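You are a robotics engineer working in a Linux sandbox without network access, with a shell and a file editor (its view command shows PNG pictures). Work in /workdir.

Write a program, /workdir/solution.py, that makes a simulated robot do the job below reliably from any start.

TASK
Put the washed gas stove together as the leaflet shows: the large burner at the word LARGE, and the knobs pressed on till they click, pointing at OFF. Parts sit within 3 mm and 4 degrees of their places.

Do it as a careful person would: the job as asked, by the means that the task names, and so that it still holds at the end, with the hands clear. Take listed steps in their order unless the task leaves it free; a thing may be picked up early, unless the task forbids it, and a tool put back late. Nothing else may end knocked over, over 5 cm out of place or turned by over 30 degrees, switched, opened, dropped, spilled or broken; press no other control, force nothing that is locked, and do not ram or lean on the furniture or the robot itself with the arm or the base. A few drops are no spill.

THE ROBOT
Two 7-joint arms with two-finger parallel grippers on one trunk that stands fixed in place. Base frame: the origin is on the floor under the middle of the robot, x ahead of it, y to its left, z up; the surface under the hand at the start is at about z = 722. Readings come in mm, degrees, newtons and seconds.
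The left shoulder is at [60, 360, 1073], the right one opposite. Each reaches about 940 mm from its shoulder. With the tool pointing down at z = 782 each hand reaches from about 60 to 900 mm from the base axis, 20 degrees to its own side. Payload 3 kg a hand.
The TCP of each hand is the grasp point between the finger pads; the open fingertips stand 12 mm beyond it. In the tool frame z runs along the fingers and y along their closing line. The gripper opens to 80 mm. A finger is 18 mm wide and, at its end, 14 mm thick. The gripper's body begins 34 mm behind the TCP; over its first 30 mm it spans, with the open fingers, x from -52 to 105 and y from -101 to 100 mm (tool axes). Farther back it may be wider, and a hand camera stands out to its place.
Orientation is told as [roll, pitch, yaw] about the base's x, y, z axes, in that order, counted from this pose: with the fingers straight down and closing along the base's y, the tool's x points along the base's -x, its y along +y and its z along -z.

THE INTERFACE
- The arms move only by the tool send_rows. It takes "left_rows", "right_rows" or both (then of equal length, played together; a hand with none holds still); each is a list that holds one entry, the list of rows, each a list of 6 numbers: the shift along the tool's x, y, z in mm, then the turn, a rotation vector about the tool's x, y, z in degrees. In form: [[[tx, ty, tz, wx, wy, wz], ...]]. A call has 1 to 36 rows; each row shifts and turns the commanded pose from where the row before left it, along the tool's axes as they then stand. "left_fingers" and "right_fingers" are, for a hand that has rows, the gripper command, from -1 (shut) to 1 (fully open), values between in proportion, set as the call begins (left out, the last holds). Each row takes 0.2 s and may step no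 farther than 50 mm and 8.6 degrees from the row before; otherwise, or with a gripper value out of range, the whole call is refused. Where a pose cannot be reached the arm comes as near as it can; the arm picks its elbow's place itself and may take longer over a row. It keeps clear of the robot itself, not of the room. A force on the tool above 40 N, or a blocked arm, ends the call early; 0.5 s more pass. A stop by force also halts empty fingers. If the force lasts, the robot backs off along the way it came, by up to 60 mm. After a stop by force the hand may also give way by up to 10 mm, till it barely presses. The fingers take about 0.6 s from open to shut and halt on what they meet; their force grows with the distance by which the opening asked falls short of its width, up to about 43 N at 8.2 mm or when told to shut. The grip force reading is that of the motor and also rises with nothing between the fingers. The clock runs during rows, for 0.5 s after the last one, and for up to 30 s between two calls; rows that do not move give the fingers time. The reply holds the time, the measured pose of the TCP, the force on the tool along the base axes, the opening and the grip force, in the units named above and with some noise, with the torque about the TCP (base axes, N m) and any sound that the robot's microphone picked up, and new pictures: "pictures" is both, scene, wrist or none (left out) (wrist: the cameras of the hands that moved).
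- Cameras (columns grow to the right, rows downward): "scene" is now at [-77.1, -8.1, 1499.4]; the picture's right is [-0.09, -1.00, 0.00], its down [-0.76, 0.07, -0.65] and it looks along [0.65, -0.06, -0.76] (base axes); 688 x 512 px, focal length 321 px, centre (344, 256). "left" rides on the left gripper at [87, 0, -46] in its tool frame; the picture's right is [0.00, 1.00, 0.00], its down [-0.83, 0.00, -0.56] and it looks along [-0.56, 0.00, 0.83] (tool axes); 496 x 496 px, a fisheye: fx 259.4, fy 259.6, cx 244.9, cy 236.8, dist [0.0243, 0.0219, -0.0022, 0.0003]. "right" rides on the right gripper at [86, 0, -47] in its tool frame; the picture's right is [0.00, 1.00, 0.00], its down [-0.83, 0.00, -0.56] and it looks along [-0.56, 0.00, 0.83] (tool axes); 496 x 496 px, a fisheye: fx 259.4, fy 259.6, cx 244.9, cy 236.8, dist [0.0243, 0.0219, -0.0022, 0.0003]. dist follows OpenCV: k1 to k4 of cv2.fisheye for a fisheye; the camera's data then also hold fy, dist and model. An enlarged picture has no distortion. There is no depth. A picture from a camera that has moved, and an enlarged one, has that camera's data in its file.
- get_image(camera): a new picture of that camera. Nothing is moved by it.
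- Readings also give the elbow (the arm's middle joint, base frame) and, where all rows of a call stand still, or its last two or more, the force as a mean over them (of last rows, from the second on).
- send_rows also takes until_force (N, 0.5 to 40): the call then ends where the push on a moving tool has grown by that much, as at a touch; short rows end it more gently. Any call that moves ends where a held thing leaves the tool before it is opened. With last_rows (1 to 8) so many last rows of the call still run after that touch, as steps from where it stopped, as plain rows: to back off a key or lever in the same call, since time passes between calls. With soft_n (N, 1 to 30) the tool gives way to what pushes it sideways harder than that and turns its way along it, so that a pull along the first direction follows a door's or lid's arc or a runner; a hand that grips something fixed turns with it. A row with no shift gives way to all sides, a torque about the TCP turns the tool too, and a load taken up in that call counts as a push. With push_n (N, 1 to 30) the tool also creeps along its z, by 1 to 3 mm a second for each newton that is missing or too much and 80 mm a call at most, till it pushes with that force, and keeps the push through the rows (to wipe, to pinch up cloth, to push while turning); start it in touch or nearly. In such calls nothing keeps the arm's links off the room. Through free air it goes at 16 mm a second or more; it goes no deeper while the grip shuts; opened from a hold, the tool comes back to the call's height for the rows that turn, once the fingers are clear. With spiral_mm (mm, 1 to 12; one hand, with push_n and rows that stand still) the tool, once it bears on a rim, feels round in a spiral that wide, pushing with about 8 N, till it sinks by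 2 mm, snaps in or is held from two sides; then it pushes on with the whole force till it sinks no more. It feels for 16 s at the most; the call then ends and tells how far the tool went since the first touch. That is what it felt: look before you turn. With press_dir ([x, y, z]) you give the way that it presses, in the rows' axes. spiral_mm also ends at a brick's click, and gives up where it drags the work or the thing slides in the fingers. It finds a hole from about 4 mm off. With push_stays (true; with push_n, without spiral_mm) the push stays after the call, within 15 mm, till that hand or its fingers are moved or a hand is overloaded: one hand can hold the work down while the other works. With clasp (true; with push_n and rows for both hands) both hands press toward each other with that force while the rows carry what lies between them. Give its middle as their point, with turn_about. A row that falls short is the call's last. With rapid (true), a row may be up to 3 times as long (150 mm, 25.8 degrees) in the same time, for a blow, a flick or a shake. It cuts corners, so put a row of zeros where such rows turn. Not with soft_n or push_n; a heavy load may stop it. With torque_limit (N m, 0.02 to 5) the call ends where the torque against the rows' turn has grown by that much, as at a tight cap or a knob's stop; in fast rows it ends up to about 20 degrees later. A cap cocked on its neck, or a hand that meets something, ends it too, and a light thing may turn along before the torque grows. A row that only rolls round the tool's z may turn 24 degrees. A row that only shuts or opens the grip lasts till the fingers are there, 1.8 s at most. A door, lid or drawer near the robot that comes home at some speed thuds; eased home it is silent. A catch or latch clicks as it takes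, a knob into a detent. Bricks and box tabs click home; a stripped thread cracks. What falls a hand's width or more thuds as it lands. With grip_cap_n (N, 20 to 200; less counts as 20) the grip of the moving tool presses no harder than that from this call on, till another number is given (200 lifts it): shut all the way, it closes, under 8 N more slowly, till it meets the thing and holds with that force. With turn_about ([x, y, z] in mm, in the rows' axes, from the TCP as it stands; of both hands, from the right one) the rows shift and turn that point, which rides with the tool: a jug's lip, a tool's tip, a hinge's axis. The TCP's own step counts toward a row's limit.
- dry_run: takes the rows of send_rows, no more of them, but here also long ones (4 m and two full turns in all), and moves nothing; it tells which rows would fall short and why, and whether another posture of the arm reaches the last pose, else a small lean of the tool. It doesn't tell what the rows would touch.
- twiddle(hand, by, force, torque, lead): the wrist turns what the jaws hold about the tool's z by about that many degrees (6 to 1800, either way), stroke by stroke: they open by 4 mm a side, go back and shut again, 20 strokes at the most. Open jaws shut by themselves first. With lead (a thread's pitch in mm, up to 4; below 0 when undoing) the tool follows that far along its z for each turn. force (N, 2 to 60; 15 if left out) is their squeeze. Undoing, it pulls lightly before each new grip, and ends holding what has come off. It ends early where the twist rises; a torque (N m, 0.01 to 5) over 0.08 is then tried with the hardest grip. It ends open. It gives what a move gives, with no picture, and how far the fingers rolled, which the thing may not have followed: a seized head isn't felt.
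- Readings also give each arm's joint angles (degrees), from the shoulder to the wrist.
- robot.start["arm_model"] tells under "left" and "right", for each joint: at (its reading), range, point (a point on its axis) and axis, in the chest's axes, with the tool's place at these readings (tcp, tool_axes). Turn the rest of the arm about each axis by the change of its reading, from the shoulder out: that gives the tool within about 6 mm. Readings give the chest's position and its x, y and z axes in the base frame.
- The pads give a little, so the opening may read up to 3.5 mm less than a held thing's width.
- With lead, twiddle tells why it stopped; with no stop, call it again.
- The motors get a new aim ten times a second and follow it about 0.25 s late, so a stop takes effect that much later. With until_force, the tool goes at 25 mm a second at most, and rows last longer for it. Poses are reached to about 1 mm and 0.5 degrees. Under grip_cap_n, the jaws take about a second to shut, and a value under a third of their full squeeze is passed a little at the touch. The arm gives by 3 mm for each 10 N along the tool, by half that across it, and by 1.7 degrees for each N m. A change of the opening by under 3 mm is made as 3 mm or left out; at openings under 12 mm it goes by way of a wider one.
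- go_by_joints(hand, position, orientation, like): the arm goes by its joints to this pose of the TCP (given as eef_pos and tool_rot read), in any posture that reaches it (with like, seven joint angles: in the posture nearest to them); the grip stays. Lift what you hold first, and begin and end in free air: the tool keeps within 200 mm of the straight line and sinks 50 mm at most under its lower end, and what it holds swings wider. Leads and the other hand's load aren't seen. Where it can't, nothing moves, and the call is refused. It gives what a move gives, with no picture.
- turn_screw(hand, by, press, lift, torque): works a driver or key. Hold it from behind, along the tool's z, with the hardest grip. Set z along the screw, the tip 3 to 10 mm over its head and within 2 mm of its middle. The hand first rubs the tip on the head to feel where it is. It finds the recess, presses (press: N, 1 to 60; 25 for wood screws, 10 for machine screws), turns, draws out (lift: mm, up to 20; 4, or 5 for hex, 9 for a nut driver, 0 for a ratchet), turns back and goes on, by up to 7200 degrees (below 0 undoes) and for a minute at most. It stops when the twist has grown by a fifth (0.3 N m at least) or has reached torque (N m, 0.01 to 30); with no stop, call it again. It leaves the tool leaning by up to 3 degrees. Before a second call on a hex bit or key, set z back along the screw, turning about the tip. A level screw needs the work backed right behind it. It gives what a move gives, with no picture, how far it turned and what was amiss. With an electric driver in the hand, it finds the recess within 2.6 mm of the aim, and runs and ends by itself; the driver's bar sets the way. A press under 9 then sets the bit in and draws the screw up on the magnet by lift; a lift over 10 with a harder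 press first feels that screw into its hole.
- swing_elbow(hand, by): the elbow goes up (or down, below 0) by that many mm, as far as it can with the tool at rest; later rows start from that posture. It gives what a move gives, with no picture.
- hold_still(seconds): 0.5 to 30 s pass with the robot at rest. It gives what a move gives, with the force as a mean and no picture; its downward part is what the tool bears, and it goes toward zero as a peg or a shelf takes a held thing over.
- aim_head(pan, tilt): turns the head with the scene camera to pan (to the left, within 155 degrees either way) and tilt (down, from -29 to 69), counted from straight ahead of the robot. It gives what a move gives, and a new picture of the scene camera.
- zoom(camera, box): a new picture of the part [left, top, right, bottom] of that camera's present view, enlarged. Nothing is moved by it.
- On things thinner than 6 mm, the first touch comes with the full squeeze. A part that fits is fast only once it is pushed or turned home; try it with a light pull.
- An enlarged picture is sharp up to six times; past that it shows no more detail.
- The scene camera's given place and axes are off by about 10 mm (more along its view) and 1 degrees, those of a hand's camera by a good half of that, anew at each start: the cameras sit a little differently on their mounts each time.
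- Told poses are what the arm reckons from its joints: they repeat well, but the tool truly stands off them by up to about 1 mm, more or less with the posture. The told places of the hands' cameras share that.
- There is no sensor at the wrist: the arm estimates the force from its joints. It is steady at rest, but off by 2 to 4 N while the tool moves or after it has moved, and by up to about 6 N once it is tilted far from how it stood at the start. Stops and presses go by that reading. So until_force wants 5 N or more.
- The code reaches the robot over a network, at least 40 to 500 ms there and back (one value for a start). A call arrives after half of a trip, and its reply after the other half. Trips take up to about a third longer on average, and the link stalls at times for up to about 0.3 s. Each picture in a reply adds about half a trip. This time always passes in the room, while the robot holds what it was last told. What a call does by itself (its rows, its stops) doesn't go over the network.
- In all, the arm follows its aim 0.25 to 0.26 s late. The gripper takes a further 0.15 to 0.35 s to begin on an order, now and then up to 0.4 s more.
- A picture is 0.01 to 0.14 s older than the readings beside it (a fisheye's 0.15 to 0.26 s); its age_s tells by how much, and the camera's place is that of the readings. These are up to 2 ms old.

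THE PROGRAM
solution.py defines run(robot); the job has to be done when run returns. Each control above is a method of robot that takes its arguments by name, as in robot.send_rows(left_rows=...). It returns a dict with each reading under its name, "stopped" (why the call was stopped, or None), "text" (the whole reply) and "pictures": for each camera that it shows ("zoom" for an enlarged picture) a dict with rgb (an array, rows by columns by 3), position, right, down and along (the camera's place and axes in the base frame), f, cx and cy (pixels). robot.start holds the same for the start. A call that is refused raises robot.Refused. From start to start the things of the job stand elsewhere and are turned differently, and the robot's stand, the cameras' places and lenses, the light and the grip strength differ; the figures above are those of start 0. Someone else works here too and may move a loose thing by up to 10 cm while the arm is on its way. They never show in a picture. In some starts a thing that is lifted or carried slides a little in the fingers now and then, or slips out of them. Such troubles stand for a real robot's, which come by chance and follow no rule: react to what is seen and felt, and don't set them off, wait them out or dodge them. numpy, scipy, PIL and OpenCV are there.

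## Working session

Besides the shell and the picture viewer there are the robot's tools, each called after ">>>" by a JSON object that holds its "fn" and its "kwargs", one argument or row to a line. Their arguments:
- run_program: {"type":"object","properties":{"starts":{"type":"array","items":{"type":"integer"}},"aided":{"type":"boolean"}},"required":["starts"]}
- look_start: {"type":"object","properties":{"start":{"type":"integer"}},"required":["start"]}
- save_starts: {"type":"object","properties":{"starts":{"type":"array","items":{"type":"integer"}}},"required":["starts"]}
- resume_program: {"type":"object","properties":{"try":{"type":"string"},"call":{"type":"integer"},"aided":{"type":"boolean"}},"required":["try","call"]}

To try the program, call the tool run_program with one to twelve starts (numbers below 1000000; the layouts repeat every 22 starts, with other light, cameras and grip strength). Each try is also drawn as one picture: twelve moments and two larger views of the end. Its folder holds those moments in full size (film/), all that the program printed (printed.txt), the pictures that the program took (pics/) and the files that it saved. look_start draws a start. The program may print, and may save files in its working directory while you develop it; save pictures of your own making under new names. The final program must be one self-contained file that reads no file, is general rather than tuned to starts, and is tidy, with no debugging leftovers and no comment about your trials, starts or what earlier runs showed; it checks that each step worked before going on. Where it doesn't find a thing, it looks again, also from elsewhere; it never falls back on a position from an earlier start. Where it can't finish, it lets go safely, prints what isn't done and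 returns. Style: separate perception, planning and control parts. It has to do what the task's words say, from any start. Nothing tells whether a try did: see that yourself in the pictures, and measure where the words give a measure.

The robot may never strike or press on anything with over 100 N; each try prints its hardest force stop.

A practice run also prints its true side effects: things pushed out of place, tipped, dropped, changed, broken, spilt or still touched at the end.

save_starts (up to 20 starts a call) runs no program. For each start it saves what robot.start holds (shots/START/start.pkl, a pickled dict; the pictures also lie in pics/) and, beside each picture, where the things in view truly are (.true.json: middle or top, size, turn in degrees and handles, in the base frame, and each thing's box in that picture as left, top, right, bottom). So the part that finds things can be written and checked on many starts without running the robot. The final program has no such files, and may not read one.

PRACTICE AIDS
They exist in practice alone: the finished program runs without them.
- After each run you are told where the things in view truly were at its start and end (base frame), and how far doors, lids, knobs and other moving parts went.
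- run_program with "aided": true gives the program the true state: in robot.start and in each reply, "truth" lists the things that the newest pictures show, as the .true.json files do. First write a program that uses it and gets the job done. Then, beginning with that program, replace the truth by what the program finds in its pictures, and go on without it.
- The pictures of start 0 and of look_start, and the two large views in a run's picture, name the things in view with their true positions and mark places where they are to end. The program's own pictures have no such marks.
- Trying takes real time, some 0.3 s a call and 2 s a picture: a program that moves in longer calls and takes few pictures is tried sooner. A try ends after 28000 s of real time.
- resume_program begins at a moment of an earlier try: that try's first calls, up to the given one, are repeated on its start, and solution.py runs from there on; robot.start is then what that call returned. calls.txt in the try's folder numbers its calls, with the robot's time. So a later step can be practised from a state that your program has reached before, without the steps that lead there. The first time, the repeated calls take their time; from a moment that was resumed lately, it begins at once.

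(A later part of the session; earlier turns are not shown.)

```bash
cd /workdir && cat src/g_control.py
```

```text
# ======================================================================================
# Control
# ======================================================================================

STILL = [0.0] * 6
HOVER = 65.0
ARM_GIVE = 0.3      # mm for each newton along the tool


class Setback(Exception):
    """A step didn't work out; another attempt may."""


class Arm:
    """Moves one arm and takes pictures with its camera."""

    def __init__(self, robot, hand):
        self.robot, self.hand = robot, hand
        self.reply = robot.start
        self.mount_error = np.eye(4)
        self.told_mount = inverse(self.pose) @ View(robot.start["pictures"][hand]).told_pose
        self.lens = View(robot.start["pictures"][hand])
        self.rest = tool_pose((200, 740 * SIDES[hand], 1080), 0)
        self.clicks = 0

    def reading(self, name):
        return np.array(self.reply[f"{self.hand}_{name}"], float)

    @property
    def pose(self):
        pose = shift(*self.reading("eef_pos"))
        pose[:3, :3] = Rotation.from_euler("xyz", self.reading("tool_rot"), degrees=True).as_matrix()
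        return pose @ TOOL_DOWN

    @property
    def opening(self):
        return float(self.reading("opening"))

    @property
    def push(self):
        return self.reading("wrist_force")[2]

    @property
    def winding(self):
        """How far the first and third joints have turned against each other."""
        return abs(self.reading("joint angles")[2])

    @property
    def mount(self):
        return self.told_mount @ self.mount_error

    def rows_through(self, poses):
        steps = [inverse(one) @ two for one, two in zip([self.pose, *poses], poses)]
        return [[float(value) for value in (*place_of(step), *turn_vector(step))] for step in steps]

    def send(self, rows, opening=None, **options):
        """Plays the rows; tells whether they ran to their end."""
        if opening is not None:
            options[f"{self.hand}_fingers"] = float(np.clip(2 * opening / FULL_OPENING - 1, -1, 1))
        for first in range(0, len(rows), 36):
            self.reply = self.robot.send_rows(**{f"{self.hand}_rows": [rows[first:first + 36]]}, **options)
            self.clicks += any(sound in self.reply["text"] for sound in ("snap", "click"))
            if self.reply["stopped"]:
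                return False
        return True

    def eased(self, start, end, pace):
        """A pose for each row of a straight move that starts and ends gently."""
        steps = np.array(self.rows_through(between(self.hand, start, end, np.linspace(0, 1, 25))))[1:]
        rows = len(steps) * max(length(steps[:, :3]).max() / pace, length(steps[:, 3:]).max() / 8)
        strides = np.array([0.4, *[1.0] * int(np.ceil(max(rows - 0.9, 0))), 0.4, 0.1])
        return between(self.hand, start, end, np.cumsum(strides) / strides.sum())

    def is_at(self, pose, within):
        miss = inverse(pose) @ self.pose
        return length(place_of(miss)) < within and length(turn_vector(miss)) < within

    def move(self, *waypoints, opening=None, pace=45.0):
        """Moves through free air, and makes up for it if the move ends off its aim."""
        legs = zip([self.pose, *waypoints], waypoints)
        for within in (1.5, 5):
            poses = [pose for start, end in legs for pose in self.eased(start, end, pace)]
            if not self.send(self.rows_through(poses) + [STILL], opening):
                raise Setback(f"the {self.hand} arm was stopped ({self.reply['stopped']})")
            if self.is_at(waypoints[-1], within):
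                return
            legs = [(self.pose, waypoints[-1])]
        raise Setback(f"the {self.hand} arm fell short of its aim")

    def swing_to(self, pose):
        """Goes to the pose by the joints, in the posture that leaves them the most room."""
        angles = Rotation.from_matrix((pose @ TOOL_DOWN)[:3, :3]).as_euler("xyz", degrees=True)
        with contextlib.suppress(self.robot.Refused):
            self.reply = self.robot.go_by_joints(hand=self.hand, position=place_of(pose).tolist(),
                                                 orientation=angles.tolist(),
                                                 like=roomy_posture(self.hand, pose).tolist())
        if not self.is_at(pose, 1.5):
            self.move(pose)

    def raise_elbow(self):
        with contextlib.suppress(self.robot.Refused):
            self.reply = self.robot.swing_elbow(hand=self.hand, by=300)

    def press(self, force, unloaded, **options):
        """Presses straight down, then eases off till the force reads as it did without a load."""
        down = -self.pose[2, :3]
        self.send([STILL] * 10, push_n=force, press_dir=down.tolist(), **options)
        for _ in range(6):
            if self.push - unloaded < 3:
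                break
            self.send([[*(-down * ARM_GIVE * (self.push - unloaded)).tolist(), 0, 0, 0], STILL, STILL])

    def feel(self, target, force, pace):
        """Moves slowly till it arrives or meets that force; tells whether it arrived."""
        count = int(np.ceil(length(place_of(target) - place_of(self.pose)) / pace + 1e-6))
        poses = between(self.hand, self.pose, target, np.arange(1, count + 1) / count)
        return self.send(self.rows_through(poses), until_force=force)

    def set_fingers(self, opening):
        self.send([STILL, STILL], opening)

    def can_follow(self, waypoints):
        poses = []
        for start, end in zip([self.pose, *waypoints], waypoints):
            count = int(swing(self.hand, start, end) // 45) + 1
            poses += between(self.hand, start, end, np.arange(1, count + 1) / count)
        reply = self.robot.dry_run(**{f"{self.hand}_rows": [self.rows_through(poses)[:36]]})
        return "fall short" not in reply["text"]

    def view_of(self, picture):
        view = View(picture, self.mount_error)
        view.blinds = hand_blinds(view.told_pose @ inverse(self.told_mount), self.opening)
        return view

    def corrected(self, view):
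        """An earlier view of this camera, placed by the latest calibration."""
        view.pose = view.told_pose @ self.mount_error
        return view

    def look(self):
        return self.view_of(self.robot.get_image(camera=self.hand)["pictures"][self.hand])

    def look_at(self, points):
        """An enlarged picture that holds the points."""
        pixels = self.lens.project(points, self.pose @ self.mount)
        low = np.clip(pixels.min(0) - 14, 0, self.lens.size - 40)
        high = np.clip(pixels.max(0) + 14, low + 40, self.lens.size)
        box = [int(value) for value in (*low, *high)]
        return self.view_of(self.robot.zoom(camera=self.hand, box=box)["pictures"]["zoom"])


class Fitter:
    """Carries out one plan: takes the part, carries it and sets it down."""

    def __init__(self, arms, world, plan):
        self.arms, self.arm, self.world, self.plan = arms, arms[plan.hand], world, plan
        self.part, self.kind = plan.part, plan.part.kind
        self.origin, self.hold, self.taken = plan.part.pose, plan.hold, False

    def run(self):
        """Leaves the hand empty and raised, also after a setback."""
        grip = self.part.pose @ self.hold
        lifts = {"carry": self.deliver, "tip": self.tip_up, "pass": self.pass_on, "rake": self.rake}
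        try:
            self.reach()
            self.confirm(self.part, self.arm.look(), 4)
            if self.plan.manner in lifts:
                self.take()
                lifts[self.plan.manner]()
            else:
                self.drag()
        except Setback:
            self.part.misses.append(grip)
            self.part.lost = True
            if self.holding():
                self.put_aside()
            raise
        finally:
            self.let_go()

    def holding(self):
        return self.taken and abs(self.arm.opening - self.plan.width + 1) < 3

    def reach(self):
        arm, tool = self.arm, self.part.pose @ self.hold
        if not arm.feel(tool, 10, 5) and (inverse(arm.pose) @ tool)[2, 3] > 2:
            raise Setback(f"the hand met something on its way to the {self.kind.name}")

    def confirm(self, part, view, scope):
        """The exact pose of a part that has to lie where it was seen."""
        seen = fit_resting(view, self.world, part, scope)
        if seen.merit < 0.8 or apart(seen.pose, part.pose) > 5.5:
            raise Setback(f"the {part.kind.name} is no longer where it was seen")
        return seen.pose

    def take(self):
        self.arm.set_fingers(0)
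        self.taken = True
        if not self.holding():
            raise Setback(f"the fingers missed the {self.kind.name}")
        self.part.clicked = False

    def drag(self):
        if self.plan.manner == "pinch":
            self.arm.set_fingers(0)
        if not self.arm.feel(self.plan.goal @ self.hold, 12, 5):
            raise Setback(f"the {self.kind.name} wouldn't slide nearer")
        self.part.pose = self.plan.goal

    def travel(self, pose):
        self.arm.move(*route(self.world, self.arm.hand, self.arm.pose, pose, pose[2, 3]))

    def turn_across(self, pose):
        self.travel(plumb(pose))
        self.arm.swing_to(pose)

    def bear(self, motion, pose):
        """Makes a move with the part in the fingers."""
        try:
            motion(pose)
        finally:
            self.part.pose = self.arm.pose @ inverse(self.hold)
        if not self.holding():
            raise Setback(f"the {self.kind.name} slipped out of the fingers")

    def carry(self):
        sag = max(self.kind.depth(pose) for pose in (self.part.pose, self.plan.goal))
        height = self.world.top(self.part) + sag + CARRY_MARGIN
        self.bear(self.travel, sighting_pose(self.world, self.plan, self.arm.lens, self.arm.mount, height))

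    def check_hold(self, view):
        """Sees how the part sits in the fingers."""
        held = fit_held(view, self.part.shape, self.arm.pose, self.hold)
        if held.merit < 0.7:
            raise Setback(f"the {self.kind.name} can't be made out in the fingers")
        self.part.pose, self.hold = held.pose, inverse(held.pose) @ self.arm.pose

    def aim(self):
        """The pose that the part is to take."""
        view, seat = self.arm.look(), self.plan.seat
        self.check_hold(view)
        if seat is None:
            return self.plan.goal
        guide = fit_guide(view, self.world, seat, self.part)
        if guide.merit < 0.7:
            raise Setback(f"the place for the {self.kind.name} at the {seat.name} isn't clear")
        return level_pose(place_of(guide.pose), yaw_of(self.plan.goal))

    def lower(self, goal):
        """Lowers the part, feeling round for its place if it catches on a rim; tells whether it got there."""
        arm, tool, engagement = self.arm, goal @ self.hold, self.kind.engagement

        def excess():
            return arm.pose[2, 3] - tool[2, 3]

        arm.move(at_height(tool, arm.pose[2, 3]), raised(tool, engagement + 6), pace=20)
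        self.part.pose, unloaded, clicks = goal, arm.push, arm.clicks
        arm.feel(raised(tool, 0.5), 8, 1.5)
        if self.plan.seat is None or not self.holding():
            return excess() < 2.5
        if max(engagement - 6, 2.5) < excess() < engagement + 3:
            arm.press(10, unloaded, spiral_mm=4)
        if self.kind is not KNOB:
            return excess() < 2.5
        for force in (14, 22, 30):
            if arm.clicks == clicks and excess() < 8:
                arm.press(force, unloaded)
        self.part.clicked = arm.clicks > clicks
        return self.part.clicked

    def deliver(self):
        self.carry()
        sighting = self.arm.pose
        for _ in range(3):
            if self.lower(self.aim()):
                return
            self.arm.move(at_height(self.arm.pose, sighting[2, 3]), sighting, pace=20)
        raise Setback(f"the {self.kind.name} wouldn't go into its place")

    def touch_down(self):
        """Lowers the part straight down till it meets something."""
        arm = self.arm
        self.part.pose = self.world.lowered(self.kind, arm.pose @ inverse(self.hold))
        if arm.feel(raised(self.part.pose @ self.hold, 6), 8, 5):
            arm.feel(raised(self.part.pose @ self.hold, -2), 6, 1.5)

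    def tip_up(self):
        self.carry()
        self.touch_down()
        self.part.lost = True

    def pass_on(self):
        """Holds the part out to the other hand, and goes on with that one."""
        other = Fitter(self.arms, self.world, self.plan.sequel)
        try:
            self.bear(self.turn_across, self.plan.goal @ self.hold)
            self.check_hold(self.arm.look())
            other.take_over()
            self.arm, other.arm = other.arm, self.arm
            self.plan, self.hold, self.origin = other.plan, other.hold, self.world.grounded(self.origin)
        finally:
            other.withdraw()
            self.arm.swing_to(plumb(self.arm.pose))
        self.deliver()

    def take_over(self):
        """Takes the part from the other hand."""
        part = self.part
        self.turn_across(backed_off(part.pose @ self.hold, 3 * HOVER))
        self.arm.move(backed_off(part.pose @ self.hold, HOVER / 2), opening=self.plan.opening, pace=25)
        if self.kind is KNOB:
            part.pose = part.pose @ turn(Z * ridge_turn(self.arm.look(), part.pose))
            self.arm.move(backed_off(part.pose @ self.hold, HOVER / 2))
        self.reach()
        self.take()

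    def withdraw(self):
        arm = self.arm
        arm.set_fingers(arm.opening + 18)
        arm.move(backed_off(arm.pose, 3 * HOVER), pace=25)
        arm.swing_to(plumb(arm.pose))
        self.travel(arm.rest)

    def rake(self):
        arm, catch, pull = self.arm, self.plan.catch, self.plan.pull
        self.carry()
        view = arm.look()
        self.check_hold(view)
        catch.lost = True
        offset = place_of(self.confirm(catch, view, 12)) - place_of(catch.pose)
        tool = shift(*offset[:2]) @ self.plan.goal @ self.hold
        arm.move(at_height(tool, arm.pose[2, 3]), pace=20)
        if not arm.feel(tool, 8, 4) and arm.pose[2, 3] > tool[2, 3] + 4 or not arm.feel(shift(*pull) @ arm.pose, 12, 5):
            raise Setback(f"the {catch.kind.name} couldn't be raked in")
        catch.pose = shift(*pull - unit(pull) * RAKE_SLACK) @ self.plan.goal
        arm.move(shift(*unit(pull) * -20) @ arm.pose, pace=10)
        self.put_aside()

    def put_aside(self):
        """Stands the part on the nearest free spot, or else lays it back."""
        self.part.pose = self.arm.pose @ inverse(self.hold)
        back = replace(self.plan, hold=self.hold, goal=self.origin, seat=None)
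        self.plan = refuge(self.world, back) or back
        self.carry()
        self.touch_down()

    def let_go(self):
        self.arm.set_fingers(self.plan.opening)
        self.arm.move(raised(self.arm.pose, HOVER), pace=25)
```

```bash
cd /workdir && cat src/h_job.py; cat dev/trace.py dev/flips.py dev/drops.py dev/ed.py dev/lib.py dev/an2.py dev/sh.sh dev/t2.py
```

```text
# ======================================================================================
# The job
# ======================================================================================

# Close views for calibration: the left hand's yaw, pitch, distance and slant.
SOCKET_ASPECT = 0, 0, 220, 22
PANEL_ASPECTS = (0, 0, 250, 22), (40, -18, 190, 42), (-60, 22, 170, 5), (-130, -10, 200, 35), (-185, 20, 180, 12)
SURVEY_TARGETS = (300, 130), (330, 440), (10, 470)
SEARCH_TARGETS = [(x, y, 0) for y in (480, 0, -480) for x in (-20, 260)]
STOVE_SLACK = (20, 20, 20, 0, 0, 5)
PATIENCE = 18       # the most attempts at one step


class Job:
    def __init__(self, robot):
        self.robot = robot
        self.arms = {hand: Arm(robot, hand) for hand in SIDES}
        self.world = World()
        self.steps = []
        self.attempts = Counter()

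    # Getting about

    def way_to(self, arm, pose, start=None):
        start = arm.pose if start is None else start
        return [pose] if self.world.stove is None else route(self.world, arm.hand, start, pose, self.world.top() + 45)

    def straighten(self, arm):
        """Unwinds an arm that needs it, high above the table."""
        if arm.winding > 55:
            outward = (place_of(arm.pose) - SHOULDERS[arm.hand]) * (1, 1, 0)
            place = SHOULDERS[arm.hand] + unit(outward) * min(length(outward), 620)
            arm.move(at_height(arm.pose, place[2]), shift(*place - place_of(arm.pose)) @ arm.pose)
            arm.swing_to(arm.pose)

    def park(self, arm):
        if not arm.is_at(arm.rest, 10):
            self.straighten(arm)
            arm.move(*self.way_to(arm, arm.rest))
            self.straighten(arm)

    def engage(self, hand):
        """The arm in a sound posture, with the other one out of its way."""
        self.park(self.arms[OTHER[hand]])
        self.straighten(self.arms[hand])
        return self.arms[hand]

    def nearest_arm(self, place):
        return self.engage("left" if place[1] > 0 else "right")

    def face(self, arm, target, *aspect):
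        for pose in viewpoints(arm.hand, arm.mount, self.world.obstacles(), target, *aspect):
            way = self.way_to(arm, pose)
            if arm.can_follow(way):
                return arm.move(*way, opening=FULL_OPENING)
        raise Setback(f"the {arm.hand} arm can't reach a place to look from")

    def overlook(self, arm, target):
        self.face(arm, target, yaw_of(self.world.stove), 10, 360, 15)
        return arm.look()

    def survey(self, arm):
        return [self.overlook(arm, transform(self.world.stove, (x, y * SIDES[arm.hand], -STOVE_HEIGHT)))
                for x, y in SURVEY_TARGETS]

    # Getting to know the table

    def find_stove(self):
        pan, tilt = self.robot.start["head pan, tilt"]
        for aside, lower in ((0, 0), (-15, 5), (15, 5), (0, -10)):
            reply = self.robot.aim_head(pan=pan + aside, tilt=tilt + lower)
            self.world.stove = spot_stove(View(reply["pictures"]["scene"]))
            if self.world.stove is not None:
                return
        raise Setback("the stove wasn't found")

    def apply_adjustment(self, sightings):
        self.world.stove, errors = adjust(sightings, self.world.stove)
        for hand, error in errors.items():
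            self.arms[hand].mount_error = error

    def calibrate(self, arm, sightings):
        """Finds how the arm's camera sits on its mount, and with it the stove's exact pose.

        Gives a view of the words on the stove.
        """
        world, side = self.world, SIDES[arm.hand]
        middle = transform(world.stove, (-40, 0, 0))
        self.face(arm, middle, yaw_of(world.stove), 5, 330, 20)
        if not sightings:
            guesses = [world.stove @ turn(Z * yaw) for yaw in span(6, 1.5)]
            seen = locate([arm.look()], STOVE, guesses, 70, STOVE_SLACK, depth=30)
            if seen.agreement < 0.25:
                raise Setback("the stove isn't where the head saw it")
            world.stove = seen.pose
        words = arm.look_at(np.vstack([plane_grid(world.stove @ word, 20, 40, 20)[::4].reshape(-1, 3)
                                       for word in BURNER_WORDS]))
        own = sightings.setdefault(arm.hand, {})
        shots = [(burner, (25, 25), SOCKET_ASPECT) for burner in BURNERS[::2]]
        shots += [(shift(-100), (25, 80), aspect) for aspect in PANEL_ASPECTS]
        for local, halves, (yaw, *aspect) in shots:
            target = world.stove @ local
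            if not self.attempt(self.face, arm, place_of(target), side * yaw, *aspect):
                continue
            view = arm.look_at(transform(target, lattice(np.eye(3), (*halves, 8), (*halves, 8)) + 8 * Z))
            seen = locate([view], STOVE_FITTINGS.moved(inverse(local)), [target], 20, (20, 20, 20, 0, 0, 2), depth=20)
            if seen.agreement > 0.45:
                own[view] = replace(seen, points=transform(local, seen.points))
                if len(own) > 2:
                    self.apply_adjustment(sightings)
        if len(own) < 5:
            raise Setback(f"the {arm.hand} camera couldn't be calibrated")
        return arm.corrected(words)

    def calibrate_from_afar(self, arm, sightings):
        """Surveys the arm's side of the table, and adds what those views show of the stove to the calibration."""
        views = self.survey(arm)
        for _ in range(2):
            for view in map(arm.corrected, views):
                seen = refine([view], STOVE_FITTINGS, self.world.stove, (5, 5, 2, 0.3, 0.3, 1))
                if seen.agreement > 0.55:
                    sightings[arm.hand][view] = seen
            self.apply_adjustment(sightings)
        return views

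    def prepare(self):
        world, sightings, surveys, large = self.world, {}, {}, None
        for arm in self.arms.values():
            self.park(arm)
        self.find_stove()
        for hand in SIDES:
            arm = self.engage(hand)
            words = self.calibrate(arm, sightings)
            large = find_large_burner(words, world.stove) if large is None else large
            surveys[arm] = self.calibrate_from_afar(arm, sightings)
        if large is None:
            raise Setback("the word LARGE wasn't found")
        surveys = [[arm.corrected(view) for view in views] for arm, views in surveys.items()]
        self.steps = leaflet_steps(large)
        world.seats = sum(self.steps, [])
        world.parts = [Part(seat.kind) for seat in world.seats]
        world.leaflet = next(filter(None, (find_leaflet(pair, world.stove) for pair in itertools.product(*surveys))), None)
        take_stock(sum(surveys, []), world)
        corners = [transform(part.pose, part.kind.skin) for part in world.others()]
        corners = np.vstack([*corners, transform(world.stove, STOVE_CORNERS)])
        world.extent = cv2.convexHull(corners[:, :2].astype(np.float32))

    # Finding what has moved or fallen

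    def circle_round(self, place):
        """Views of a place from several sides."""
        arm, views = self.nearest_arm(place), []
        for aside in (-70, 0, 70):
            if self.attempt(self.face, arm, place, bearing(arm.hand, place) + aside, 8, 260, 24):
                views.append(arm.look())
        if len(views) < 2:
            raise Setback("a place can't be seen from two sides")
        return views

    def examine(self, part, place):
        """Looks closely round a place for a lost part, and then round the part if that lies off to a side."""
        world = self.world
        for _ in range(3):
            place = np.r_[place[:2], world.floor_under(place)]
            seen = search(self.circle_round(place), world, part, place)
            if seen.merit < 0.7:
                return
            if apart(seen.pose, shift(*place)) < (150 if seen.merit > SURE_FIND else 50):
                if seen.merit > 0.85:
                    part.pose, part.lost = seen.pose, False
                    part.pose = part.pose if world.askew(part) else world.grounded(part.pose)
                return
            place = place_of(seen.pose)

    def seek(self, part):
        """Looks for a lost part, first where it last was and then all over the table."""
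        if part.pose is not None:
            self.examine(part, place_of(part.pose))
        for hand in SIDES:
            if part.lost:
                take_stock(self.survey(self.engage(hand)), self.world)
        for place in transform(self.world.stove, SEARCH_TARGETS):
            if part.lost:
                self.attempt(self.examine, part, place)

    def verify(self, seat, view):
        """Checks that the seat's part sits in it, from more sides if the view leaves a doubt."""
        part = seat.part
        if not looks_seated(view, self.world, seat):
            seat.part, part.lost = None, True
            self.examine(part, place_of(part.pose))
            if not part.lost and sits_in(part.pose, self.world, seat):
                seat.part = part
            else:
                print(f"The {part.kind.name} doesn't sit in its place at the {seat.name}.")

    def inspect(self):
        """Checks the parts on top once more, and what lies under those that are amiss."""
        world = self.world
        for seat in reversed(world.seats):
            above = [other for other in world.seats if other.below is seat and other.kind is not SUPPORT]
            if seat.part and not any(other.part for other in above):
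                arm = self.nearest_arm(place_of(world.stove))
                self.face(arm, place_of(seat.part.pose), yaw_of(world.stove), 0, 230, 22)
                self.verify(seat, arm.look())

    # Putting the parts in place

    def choose(self, seats):
        """The first plan that its arm can follow, or None."""
        for plan in next_moves(self.world, seats):
            arm, grip, goal = self.engage(plan.hand), plan.part.pose @ plan.hold, plan.goal @ plan.hold
            onward = [goal] if plan.manner in ("hook", "pinch") else self.way_to(arm, goal, grip)
            if arm.can_follow(self.way_to(arm, grip) + onward):
                return plan
        return None

    def approach(self, plan):
        """Brings the hand over the part; tells whether the part still lies as planned."""
        arm, part, planned = self.arms[plan.hand], plan.part, plan.part.pose
        arm.move(*self.way_to(arm, raised(planned @ plan.hold, HOVER)), opening=plan.opening)
        if self.world.askew(part):
            return True
        if part not in take_stock([arm.look()], self.world):
            part.lost = True
            part.misses.append(planned @ plan.hold)
            return False
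        turned = wrapped(yaw_of(part.pose) - yaw_of(planned), part.kind.symmetry) if part.kind.symmetry else 0
        part.pose = level_pose(place_of(part.pose), yaw_of(planned) + turned)
        if apart(part.pose, planned) > 5 or abs(turned) > 6:
            return False
        if pitch_of(arm.pose) > 20 and arm.winding > 15:
            arm.raise_elbow()
        arm.move(raised(part.pose @ plan.hold, HOVER))
        return True

    def advance(self, number):
        """Makes one attempt at a step of the leaflet."""
        seats = open_seats(self.steps[number])
        parts = [part for part in self.world.loose_parts() if any(seat.kind is part.kind for seat in seats)]
        self.attempts[number] += 1
        for part in parts:
            if part.lost:
                self.seek(part)
        plan = self.choose(seats)
        if plan is None:
            self.attempts[number] += PATIENCE // 3
            for part in parts:
                part.lost = True
            raise Setback(f"no {seats[0].kind.name} is in sight and within reach")
        if self.approach(plan):
            Fitter(self.arms, self.world, plan).run()
            if plan.seat:
                plan.seat.part = plan.part
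                self.verify(plan.seat, self.arms[plan.hand].look())

    def steps_to_do(self):
        """The numbers of the steps that are neither done nor given up."""
        return [number for number, step in enumerate(self.steps)
                if open_seats(step) and self.attempts[number] < PATIENCE]

    def attempt(self, action, *arguments):
        try:
            action(*arguments)
            return True
        except (Setback, self.robot.Refused) as setback:
            print(f"Setback: {setback}.")
            return False

    def report(self):
        undone = [f"the {seat.kind.name} at the {seat.name}" for seat in self.world.seats if seat.part is None]
        if not self.steps:
            print("Not done: the stove couldn't be made out, so no part was put on it.")
        elif undone:
            print(f"Not done: {', '.join(undone)}.")
        else:
            print("The stove is put together.")

    def run(self):
        if any(self.attempt(self.prepare) for _ in range(3)):
            while numbers := self.steps_to_do():
                if not self.attempt(self.advance, numbers[0]) or not self.steps_to_do():
                    self.attempt(self.inspect)
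        for arm in self.arms.values():
            self.attempt(self.park, arm)
        self.report()


def run(robot):
    Job(robot).run()


import pickle, sys
np.set_printoptions(suppress=True,precision=1,linewidth=200,legacy='1.25')
_log=open('trace.txt','w'); _S={'t':0,'n':0,'pics':[],'truth':None}
def T(*a): print(f"{_S['t']:6.1f}",*a,file=_log,flush=True)
def _d(p): return f"{place_of(p)}{turn_vector(p)}"
class _R:
    def __init__(s,r): s.r=r; s.start=r.start; s.Refused=r.Refused
    def __getattr__(s,n):
        def f(**k):
            o=getattr(s.r,n)(**k); _S['t']=o.get('t',_S['t']); _S['truth']=o.get('truth',_S['truth'])
            if n=='swing_elbow': T('swing',_S['job'].arms[k['hand']].winding,o[k['hand']+'_joint angles'][2])
            if n=='go_by_joints': T('UNWIND',k['hand'],_S['job'].arms[k['hand']].winding,np.round(o[k['hand']+'_joint angles']),o['stopped'])
            if n in('send_rows','hold_still') or (n=='dry_run' and 'fall short' in o['text']):
                for l in o['text'].split('\n'):
                    if l and not l.startswith(('t:','stops so far','left_','right_','chest','head','left joints','right joints')): T('   >>',l[:260])
                if o.get('stopped') or 'push_n' in k or _S.get('push'):
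                    h='left' if 'left_rows' in k else 'right'; T('   at',o[h+'_eef_pos'],o[h+'_tool_rot'],'F',o[h+'_wrist_force'],'o',o[h+'_opening'],np.round(o[h+'_joint angles']))
                _S['push']='push_n' in k
            return o
        return f
def _enc(o):
    if isinstance(o,dict): return {k:_enc(v) for k,v in o.items()}
    if isinstance(o,(list,tuple)): return [_enc(v) for v in o]
    if isinstance(o,Shape): return next({'__h':(k.name,a)} for k in KINDS for a in('shape','all_round') if getattr(k,a) is o)
    if isinstance(o,Kind): return {'__k':o.name}
    if isinstance(o,World): return dict(__w=1,stove=o.stove,leaflet=_enc(o.leaflet),extent=o.extent,parts=[(p.kind.name,p.pose,p.lost) for p in o.parts],seats=[o.parts.index(s.part) if s.part else None for s in o.seats])
    if isinstance(o,View): return {'__c':'View',**_enc({k:v for k,v in o.__dict__.items() if k not in('image','edge_fields','heed','tint')})}
    if isinstance(o,Box): return {'__c':'Box',**o.__dict__}
    if isinstance(o,Part): return {'__p':_S['job'].world.parts.index(o)}
    if isinstance(o,Seat): return {'__s':_S['job'].world.seats.index(o)}
    return o
_vi=View.__init__
def _vinit(s,p,*a,**k): _vi(s,p,*a,**k); s.png=cv2.imencode('.png',np.asarray(p['rgb'],np.uint8))[1]
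View.__init__=_vinit
def _wrap(name,show):
    f=globals()[name]
    def g(*a):
        _S['pics'].append((name,_S['t'],_enc(a),_S['truth'])); i=len(_S['pics'])-1
        pre=[p.pose for p in _S['job'].world.parts]; r=f(*a); T(f'#{i}',name,show(r,pre,*a)); return r
    globals()[name]=g
_m=lambda r:f'{r.agreement:.2f}+{r.clarity:.2f}'
_wrap('fit_held',lambda r,pre,v,k,tool,hold:f'{_m(r)} {_d(inverse(tool)@r.pose@hold)}')
_wrap('fit_guide',lambda r,pre,v,w,s,p:f'{_m(r)} {place_of(r.pose)-place_of(w.stove@s.local)}')
_wrap('fit_resting',lambda r,pre,v,w,p,*a:f'{p.kind.name} {_m(r)} {_d(inverse(p.pose)@r.pose)}')
_wrap('take_stock',lambda r,pre,v,w,*a:f"{len(r)} seen; lost {[p.kind.name for p in w.parts if p.lost]} moved {[(p.kind.name,round(apart(p.pose,q))) for p,q in zip(w.parts,pre) if q is not None and apart(p.pose,q)>5]}")
_wrap('search',lambda r,pre,v,w,p,c:f'{p.kind.name} {_m(r)} at {place_of(r.pose)} from {c} tilt {tilt_of(r.pose):.0f}')
_wrap('ridge_turn',lambda r,*a:f'{r:.1f}')
_ch=Job.choose
def _choose(s,*a):
    p=_ch(s,*a); p and T('PLAN',p.hand,p.part.kind.name,place_of(p.part.pose),f'pitch {tilt_of(p.hold@TOOL_DOWN):.0f} cost {p.cost:.0f}',p.seat.name if p.seat else (p.manner,place_of(p.goal))); return p
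Job.choose=_choose
_wd=Fitter.take_over
def _to(s):
    _wd(s)
    for a in s.arms.values(): T('MEET',a.hand,a.reading('eef_pos'),a.opening,a.reading('wrist_force'),np.round(a.reading('joint angles')))
Fitter.take_over=_to
_ji=Job.__init__
def _jinit(s,r): _S['job']=s; _ji(s,r)
Job.__init__=_jinit
_si=Setback.__init__
def _sinit(s,*a): _si(s,*a); T('SETBACK',*a)
Setback.__init__=_sinit
_run=run
def run(robot):
    try: _run(_R(robot))
    finally:
        w=_S['job'].world; T('stove',place_of(w.stove),round(yaw_of(w.stove),2))
        pickle.dump(_S['pics'],open('calls.pkl','wb'))


_adv=Job.advance; _flipped=set()
def _advance(s,number):
    if number in _flipped or any(p.lost and p.kind is s.steps[number][0].kind for p in s.world.parts): return _adv(s,number)
    W=s.world; P=cheapest_first(q for part,_ in matching(W,open_seats(s.steps[number])) for q in pickups(W,part))
    plan=next((q for q in P if any(distance_from(OTHER[q.hand],x)<800 for x in handy_spots(W,q.part,[OTHER[q.hand]])[:1])),None)
    if plan is None: _flipped.add(number); return
    part=plan.part
    s.engage(plan.hand)
    if not s.approach(plan): return _adv(s,number)
    _flipped.add(number); T('PLAN FLIP',part.kind.name,plan.hand)
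    strain=lambda hand,tool: abs(SIDES[hand]*twist(hand, tool)-(10 if hand==plan.hand else 55)) + 2 * tilt_of(tool @ TOOL_DOWN)
    meeting = shift(max(W.stove[0, 3],520), 0, W.top(part)+170) @ turn(-90 * SIDES[plan.hand] * X)
    plan.goal = min((meeting @ turn(Z * yaw) for yaw in range(0, 360, 15)), key=lambda pose: strain(plan.hand, pose @ plan.hold))
    fingers = [box.moved(plan.hold) for box in finger_boxes(plan.width)]
    seq = [Plan(OTHER[plan.hand], part, "pass", hold) for hold in passing_holds(part, 0, 0)]
    for q in seq: q.cost = strain(q.hand, plan.goal @ q.hold) - 20 * clearance(transform(q.hold, finger_skin(q.width)), fingers, 15)
    plan.sequel=cheapest_first(seq)[0]
    f=Fitter(s.arms,W,plan)
    def deliver():
        if f.plan.manner!='pass': return f.pass_on()
        M=shift(z=part.kind.height)@turn(180*X); part.pose=f.arm.pose@inverse(f.hold)
        p=next(q for q in (delivery(W,replace(f.plan,hold=M@f.hold),spot,W.obstacles(part)) for spot in handy_spots(W,part,[f.plan.hand])) if q.cost<np.inf)
        f.plan=replace(p,hold=f.hold,goal=p.goal@M); f.carry(); f.touch_down(); part.lost=True
    global ridge_turn
    rt=ridge_turn; ridge_turn=lambda *a:0; f.deliver=deliver
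    try: f.run()
    finally: ridge_turn=rt
Job.advance=_advance

_rng=None; _dropped=set(); _carry=Fitter.carry
def _dcarry(s):
    global _rng
    if _rng is None: _rng=np.random.default_rng(int(s.world.stove[2,3]*1000)%100000)
    if s.plan.seat is None or s.part in _dropped or _rng.random()>0.6:
        _dropped.add(s.part); return _carry(s)
    _dropped.add(s.part); arm=s.arm; send=arm.send
    def bad(rows,opening=None,**k):
        del arm.send; n=int(_rng.integers(3,min(len(rows)-2,22)))
        if send(rows[:n]): send(rows[n:n+4],s.plan.opening)
        T('DROP',s.kind.name,n,len(rows)); arm.reply=dict(arm.reply,stopped='dev drop'); return False
    arm.send=bad; _carry(s)
Fitter.carry=_dcarry

import glob
def sub(old,new,count=1):
    hits=[f for f in sorted(glob.glob('/workdir/src/*.py')) if old in open(f).read()]
    assert len(hits)==1,(hits,old[:70]); s=open(hits[0]).read(); assert s.count(old)==count,(s.count(old),old[:70])
    open(hits[0],'w').write(s.replace(old,new))
def block(start,end,new):
    hits=[f for f in sorted(glob.glob('/workdir/src/*.py')) if start in open(f).read()]
    assert len(hits)==1,(hits,start); s=open(hits[0]).read(); assert s.count(start)==1,start
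    a=s.index(start); b=s.index(end,a+1) if end else len(s)
    open(hits[0],'w').write(s[:a]+new+s[b:])
import glob,pickle,sys,time
exec(''.join(open(f).read() for f in sorted(glob.glob('/workdir/src/*.py'))))
from mont import mont
np.set_printoptions(suppress=True,precision=2,linewidth=170,legacy='1.25')
def dec(o):
    if isinstance(o,dict):
        if '__c' in o:
            x=object.__new__(globals()[o['__c']]); x.__dict__.update({k:(v.astype(np.float32) if k=='image' else dec(v)) for k,v in o.items() if k!='__c'})
            if o['__c']=='View': x.light=np.percentile(x.image[::4,::4],75); x.edge_fields={}; x.heed=1.0
            return x
        return {k:dec(v) for k,v in o.items()}
    if isinstance(o,list): return [dec(v) for v in o]
    return o
def load(f): return dec(pickle.load(open(f,'rb')))
def bgr(v): return (255*(np.clip(v.image[...,::-1],0,255)/255.)**.75).astype(np.uint8).copy()
def overlay(v,shape,pose,cover=(),im=None,col=(0,255,0)):
    im=bgr(v) if im is None else im
    p,t=visible_edges(v,shape,pose,cover)
    for u in v.project(transform(pose,p)): cv2.circle(im,(int(round(u[0]*16)),int(round(u[1]*16))),8,col,-1,cv2.LINE_AA,4)
    return im
KN={k.name:k for k in KINDS}
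def mkworld(o):
    W=World(o['stove'],dec(o['leaflet']),[Part(KN[n],p,l) for n,p,l in o['parts']],extent=o['extent']); W.steps=leaflet_steps(0); W.seats=sum(W.steps,[])
    for s,i in zip(W.seats,o['seats']): s.part=None if i is None else W.parts[i]
    return W
CACHE={}
def call(run,i):
    if run not in CACHE: CACHE.clear(); CACHE[run]=pickle.load(open(glob.glob(f'/workdir/runs/{run}/calls.pkl')[0],'rb'))
    name,t,a,truth=CACHE[run][i]; W=next((mkworld(x) for x in a if isinstance(x,dict) and '__w' in x),None)
    def d(x):
        if isinstance(x,list): return [d(y) for y in x]
        if not isinstance(x,dict): return x
        if '__w' in x: return W
        if '__h' in x: return getattr(KN[x['__h'][0]],x['__h'][1])
        if '__k' in x: return KN[x['__k']]
        if '__p' in x: return W.parts[x['__p']]
        if '__s' in x: return W.seats[x['__s']]
        x=dict(x); x['image']=cv2.GaussianBlur(cv2.imdecode(x['png'],1).astype(np.float32),(0,0),0.8); return dec(x)
    return d(a)
CASES={}
def case(k):
    if not CASES: CASES.update(pickle.load(open('/workdir/dev/cases.pkl','rb')))
    CACHE['x']=CASES; return call('x',k)
def crop(v,im,c,r,n=200):
    u=v.project(c); h=r*pixels_per_mm(v,c); M=np.array([[n/2/h,0,n/2-u[0]*n/2/h],[0,n/2/h,n/2-u[1]*n/2/h]]); return cv2.warpAffine(im,M,(n,n),flags=cv2.INTER_CUBIC),M
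def tile(ims,cols):
    ims=list(ims)+[np.zeros_like(ims[0])]*(-len(ims)%cols); return np.vstack([np.hstack(ims[i:i+cols]) for i in range(0,len(ims),cols)])
def truth(k,W,p):
    T=[x for x in CASES[k][3] or [] if x['name'].endswith(p.kind.name) and all(length(np.array(x['centre'])-transform(o.pose,Z*o.kind.height/2))>10 for o in W.others(p) if o.kind is p.kind)]
    return T[0] if T else None
import sys,glob,re
# setbacks with context, poor searches, hard stops
for f in sorted(glob.glob(f'/workdir/runs/{sys.argv[1]}*/trace.txt')):
    L=open(f).read().split('\n'); print('==',f.split('/')[3],L[-2][:7]); keep=set(); plan=0
    for i,l in enumerate(L):
        if 'PLAN' in l: plan=i
        if 'SETBACK' in l and 'held thing' not in l: keep|={plan,i-1,i}
        if 'held thing' in l and '>>' in l: keep|={plan,i+1}
        if 'search' in l or 'passed its limit' in l or 'out of reach' in l or ('PLAN' in l and "('" in l): keep.add(i)
    for i in sorted(keep):
        l=re.sub(r'\s+',' ',L[i]); l=re.sub(r'; the commanded.*| from \[.*?\]|array|burner |flame |, approached as far as the arm can|\(1 is at the shoulder\)|\(the readings.*','',l)
        l=re.sub(r'(\d\d\d)\.\d*',r'\1',l).replace('the force on the tool changed by as much as was asked','force')
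        print(('' if 'PLAN' in l else '  ')+l[:130])
awk -v a=$2 -v b=$3 '$1>=a && $1<=b' /workdir/runs/$1/trace.txt | sed 's/the force on the tool changed by as much as was asked.*/FORCE/; s/; the commanded.*//; s/  */ /g' | cut -c1-${4:-200}
import os; os.environ['OMP_NUM_THREADS']=os.environ['OPENBLAS_NUM_THREADS']='1'
from lib import *
cv2.setNumThreads(1)
def one(k):
    V,W,p,c=case(k); t=time.time(); s=search(V,W,p,c); dt=time.time()-t; mid=transform(s.pose,Z*p.kind.height/2)
    T=[x for x in CASES[k][3] or [] if x['name'].endswith(p.kind.name) and all(length(np.array(x['centre'])-transform(o.pose,Z*o.kind.height/2))>8 for o in W.others(p) if o.kind is p.kind)]
    tr=f"err {length(mid-T[0]['centre']):.0f} ttilt {T[0].get('tilt',0)} d {length((c-T[0]['centre'])[:2]):.0f}" if T else '?'
    ok=T and length(mid-T[0]['centre'])<3.5 and abs(T[0].get('tilt',0)-tilt_of(s.pose))<6
    cc=np.array(T[0]['centre']) if T else mid; ims=[]
    for v in V[::len(V)-1]:
        im,M=crop(v,bgr(v),cc,p.kind.radius*1.3+20,165)
        for u in v.project(transform(s.pose,visible_edges(v,p.kind.all_round,s.pose,[])[0])): cv2.circle(im,tuple((M@[*u,1]).round().astype(int)),0,(0,255,0),-1)
        ims.append(im)
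    im=np.hstack(ims); cv2.putText(im,k,(3,14),0,0.45,(0,255,255))
    return k,ok,s.merit,f"{k} {p.kind.name.split()[-1]} {s.agreement:.2f}+{s.clarity:.2f} tilt {tilt_of(s.pose):.0f} {tr} {dt:.0f}s",im
case('20_5:3'); keys=[k for k in CASES if any(k==a or k.startswith(a) and ':' not in a for a in sys.argv[1:])]
with multiprocessing.Pool(2) as P: R=P.map(one,keys,1)
print('ok',sum(bool(r[1]) for r in R),'of',len(R),np.sort([r[2] for r in R if r[1]])[:10])
bad=[r for r in R if not r[1] or r[2]<0.95]
for r in bad: print(r[3])
if bad: cv2.imwrite('v.png',tile([r[4] for r in bad],4))
```

```bash
cd /workdir && cp -r src dev/src_027 && cat src/*.py dev/trace.py dev/flips.py > solution.py && python -c "import solution"
```

```text
(no output)
```

>>> {"fn": "run_program", "kwargs": {
  "starts": [19,41,16],
  "aided": true
}}

```text
start 19: the program ran to its end; ended at 3644 s after 1306 calls; force stops 0; side effects: none; picture: runs/027_start19/film.png
truly, at the start (base frame, mm): drip pan middle [462.0, 267.0, 734.0], turned -99.0 degrees; large burner base middle [820.0, 93.0, 744.0], turned -106.0 degrees; large flame ring middle [734.0, -237.0, 736.0], turned -110.0 degrees; large burner cap middle [417.0, 416.0, 735.0], turned -178.0 degrees; pan support middle [341.0, -489.0, 758.0], turned -105.0 degrees; drip pan middle [636.0, 258.0, 734.0], turned -8.0 degrees; small burner base middle [768.0, -8.0, 744.0], turned -75.0 degrees; small flame ring middle [719.0, -326.0, 736.0], turned -98.0 degrees; small burner cap middle [618.0, 468.0, 735.0], turned -95.0 degrees; pan support middle [556.0, -533.0, 758.0], turned -106.0 degrees; drip pan middle [902.0, 329.0, 734.0], turned 97.0 degrees; small burner base middle [726.0, -137.0, 744.0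], turned 83.0 degrees; small flame ring middle [755.0, -461.0, 736.0], turned -163.0 degrees; small burner cap middle [594.0, 391.0, 735.0], turned -105.0 degrees; pan support middle [767.0, -619.0, 758.0], turned 139.0 degrees; stove knob middle [285.0, -614.0, 742.0], turned -83.0 degrees
truly, at the end (base frame, mm): 
Setback: no drip pan is in sight and within reach.
Setback: no drip pan is in sight and within reach.
Setback: no drip pan is in sight and within reach.
Setback: the pan support is no longer where it was seen.
Not done: the drip pan at the right burner, the small burner base at the right burner, the small flame ring at the right burner, the small burner cap at the right burner, the pan support at the right burner.

start 41: the program ran to its end; ended at 5267 s after 1651 calls; force stops 0; side effects: st knob0 on the floor; picture: runs/027_start41/film.png
truly, at the start (base frame, mm): drip pan middle [462.0, 267.0, 727.0], turned -99.0 degrees; large burner base middle [820.0, 93.0, 736.0], turned -106.0 degrees; large flame ring middle [734.0, -237.0, 728.0], turned -110.0 degrees; large burner cap middle [417.0, 416.0, 728.0], turned -178.0 degrees; pan support middle [341.0, -489.0, 751.0], turned -105.0 degrees; drip pan middle [635.0, 258.0, 727.0], turned -8.0 degrees; small burner base middle [768.0, -8.0, 736.0], turned -75.0 degrees; small flame ring middle [719.0, -326.0, 728.0], turned -98.0 degrees; small burner cap middle [618.0, 468.0, 728.0], turned -95.0 degrees; pan support middle [556.0, -533.0, 751.0], turned -106.0 degrees; drip pan middle [902.0, 329.0, 727.0], turned 97.0 degrees; small burner base middle [726.0, -137.0, 736.0], turned 83.0 degrees; small flame ring middle [755.0, -461.0, 728.0], turned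 -163.0 degrees; small burner cap middle [594.0, 392.0, 728.0], turned -105.0 degrees; pan support middle [767.0, -619.0, 751.0], turned 139.0 degrees; stove knob middle [285.0, -614.0, 734.0], turned -83.0 degrees
truly, at the end (base frame, mm): drip pan middle [448.0, -319.0, 799.0], turned 55.0 degrees; large burner base middle [506.0, 57.0, 810.0], turned -115.0 degrees; large flame ring middle [506.0, 57.0, 830.0], turned -164.0 degrees; large burner cap middle [506.0, 57.0, 839.0], turned 143.0 degrees; pan support middle [449.0, -318.0, 826.0], turned -99.0 degrees; drip pan middle [505.0, 58.0, 799.0], turned -32.0 degrees; small burner base middle [560.0, -145.0, 810.0], turned -143.0 degrees; small flame ring middle [448.0, -319.0, 830.0], turned 148.0 degrees; small burner cap middle [560.0, -145.0, 839.0], turned 18.0 degrees; pan support middle [505.0, 58.0, 826.0], turned 81.0 degrees; drip pan middle [561.0, -144.0, 799.0], turned 58.0 degrees; small burner base middle [448.0, -318.0, 810.0], turned 137.0 degrees; small flame ring middle [560.0, -145.0, 830.0], turned -159.0 degrees; small burner cap middle [448.0, -318.0, 839.0], turned -4.0 degrees; pan support middle [561.0, -143.0, 826.0], turned 171.0 degrees; stove knob middle [590.0, 651.0, 14.0], turned -120.0 degrees
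Setback: the right arm was stopped (stopped in row 4 (right hand): the held thing left the tool; the commanded pose is now the measured one).
Setback: the right arm was stopped (stopped in row 4 (right hand): the held thing left the tool; the commanded pose is now the measured one).
Setback: the left arm was stopped (stopped in row 14 (left hand): the held thing left the tool; the commanded pose is now the measured one).
Setback: the left arm was stopped (stopped in row 14 (left hand): the held thing left the tool; the commanded pose is now the measured one).
Setback: the right arm was stopped (stopped in row 4 (right hand): the held thing left the tool; the commanded pose is now the measured one).
Setback: the right arm was stopped (stopped in row 10 (right hand): the held thing left the tool; the commanded pose is now the measured one).
Setback: no knob is in sight and within reach.
Setback: no knob is in sight and within reach.
Setback: no knob is in sight and within reach.
Not done: the knob at the right spindle.

start 16: the program ran to its end; ended at 1638 s after 735 calls; force stops 0; side effects: none; picture: runs/027_start16/film.png
truly, at the start (base frame, mm): drip pan middle [292.0, 498.0, 718.0], turned 6.0 degrees; large burner base middle [722.0, 366.0, 728.0], turned -24.0 degrees; large flame ring middle [762.0, -22.0, 720.0], turned -49.0 degrees; large burner cap middle [326.0, 641.0, 720.0], turned 73.0 degrees; pan support middle [446.0, -353.0, 742.0], turned -165.0 degrees; drip pan middle [500.0, 455.0, 718.0], turned -83.0 degrees; small burner base middle [729.0, 190.0, 728.0], turned 74.0 degrees; small flame ring middle [777.0, -344.0, 720.0], turned -168.0 degrees; small burner cap middle [583.0, 646.0, 720.0], turned -46.0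 degrees; pan support middle [644.0, -344.0, 742.0], turned -65.0 degrees; drip pan middle [775.0, 591.0, 718.0], turned -155.0 degrees; small burner base middle [773.0, -132.0, 728.0], turned -84.0 degrees; small flame ring middle [843.0, -219.0, 720.0], turned -178.0 degrees; small burner cap middle [455.0, 590.0, 720.0], turned 55.0 degrees; pan support middle [914.0, -400.0, 742.0], turned -1.0 degrees; stove knob middle [417.0, -496.0, 726.0], turned 67.0 degrees
truly, at the end (base frame, mm): drip pan middle [500.0, -147.0, 790.0], turned -75.0 degrees; large burner base middle [445.0, 230.0, 802.0], turned -120.0 degrees; large flame ring middle [445.0, 230.0, 822.0], turned -40.0 degrees; large burner cap middle [445.0, 230.0, 831.0], turned 6.0 degrees; pan support middle [501.0, -147.0, 817.0], turned -172.0 degrees; drip pan middle [557.0, 54.0, 790.0], turned -119.0 degrees; small burner base middle [500.0, -147.0, 802.0], turned 7.0 degrees; small flame ring middle [557.0, 54.0, 822.0], turned -23.0 degrees; small burner cap middle [501.0, -148.0, 831.0], turned -127.0 degrees; pan support middle [445.0, 230.0, 817.0], turned 8.0 degrees; drip pan middle [445.0, 229.0, 790.0], turned 169.0 degrees; small burner base middle [557.0, 54.0, 802.0], turned -150.0 degrees; small flame ring middle [501.0, -148.0, 822.0], turned -170.0 degrees; small burner cap middle [557.0, 54.0, 831.0], turned -28.0 degrees; pan support middle [556.0, 54.0, 817.0], turned -81.0 degrees; stove knob middle [382.0, 28.0, 800.0], turned -82.0 degrees
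The stove is put together.
```

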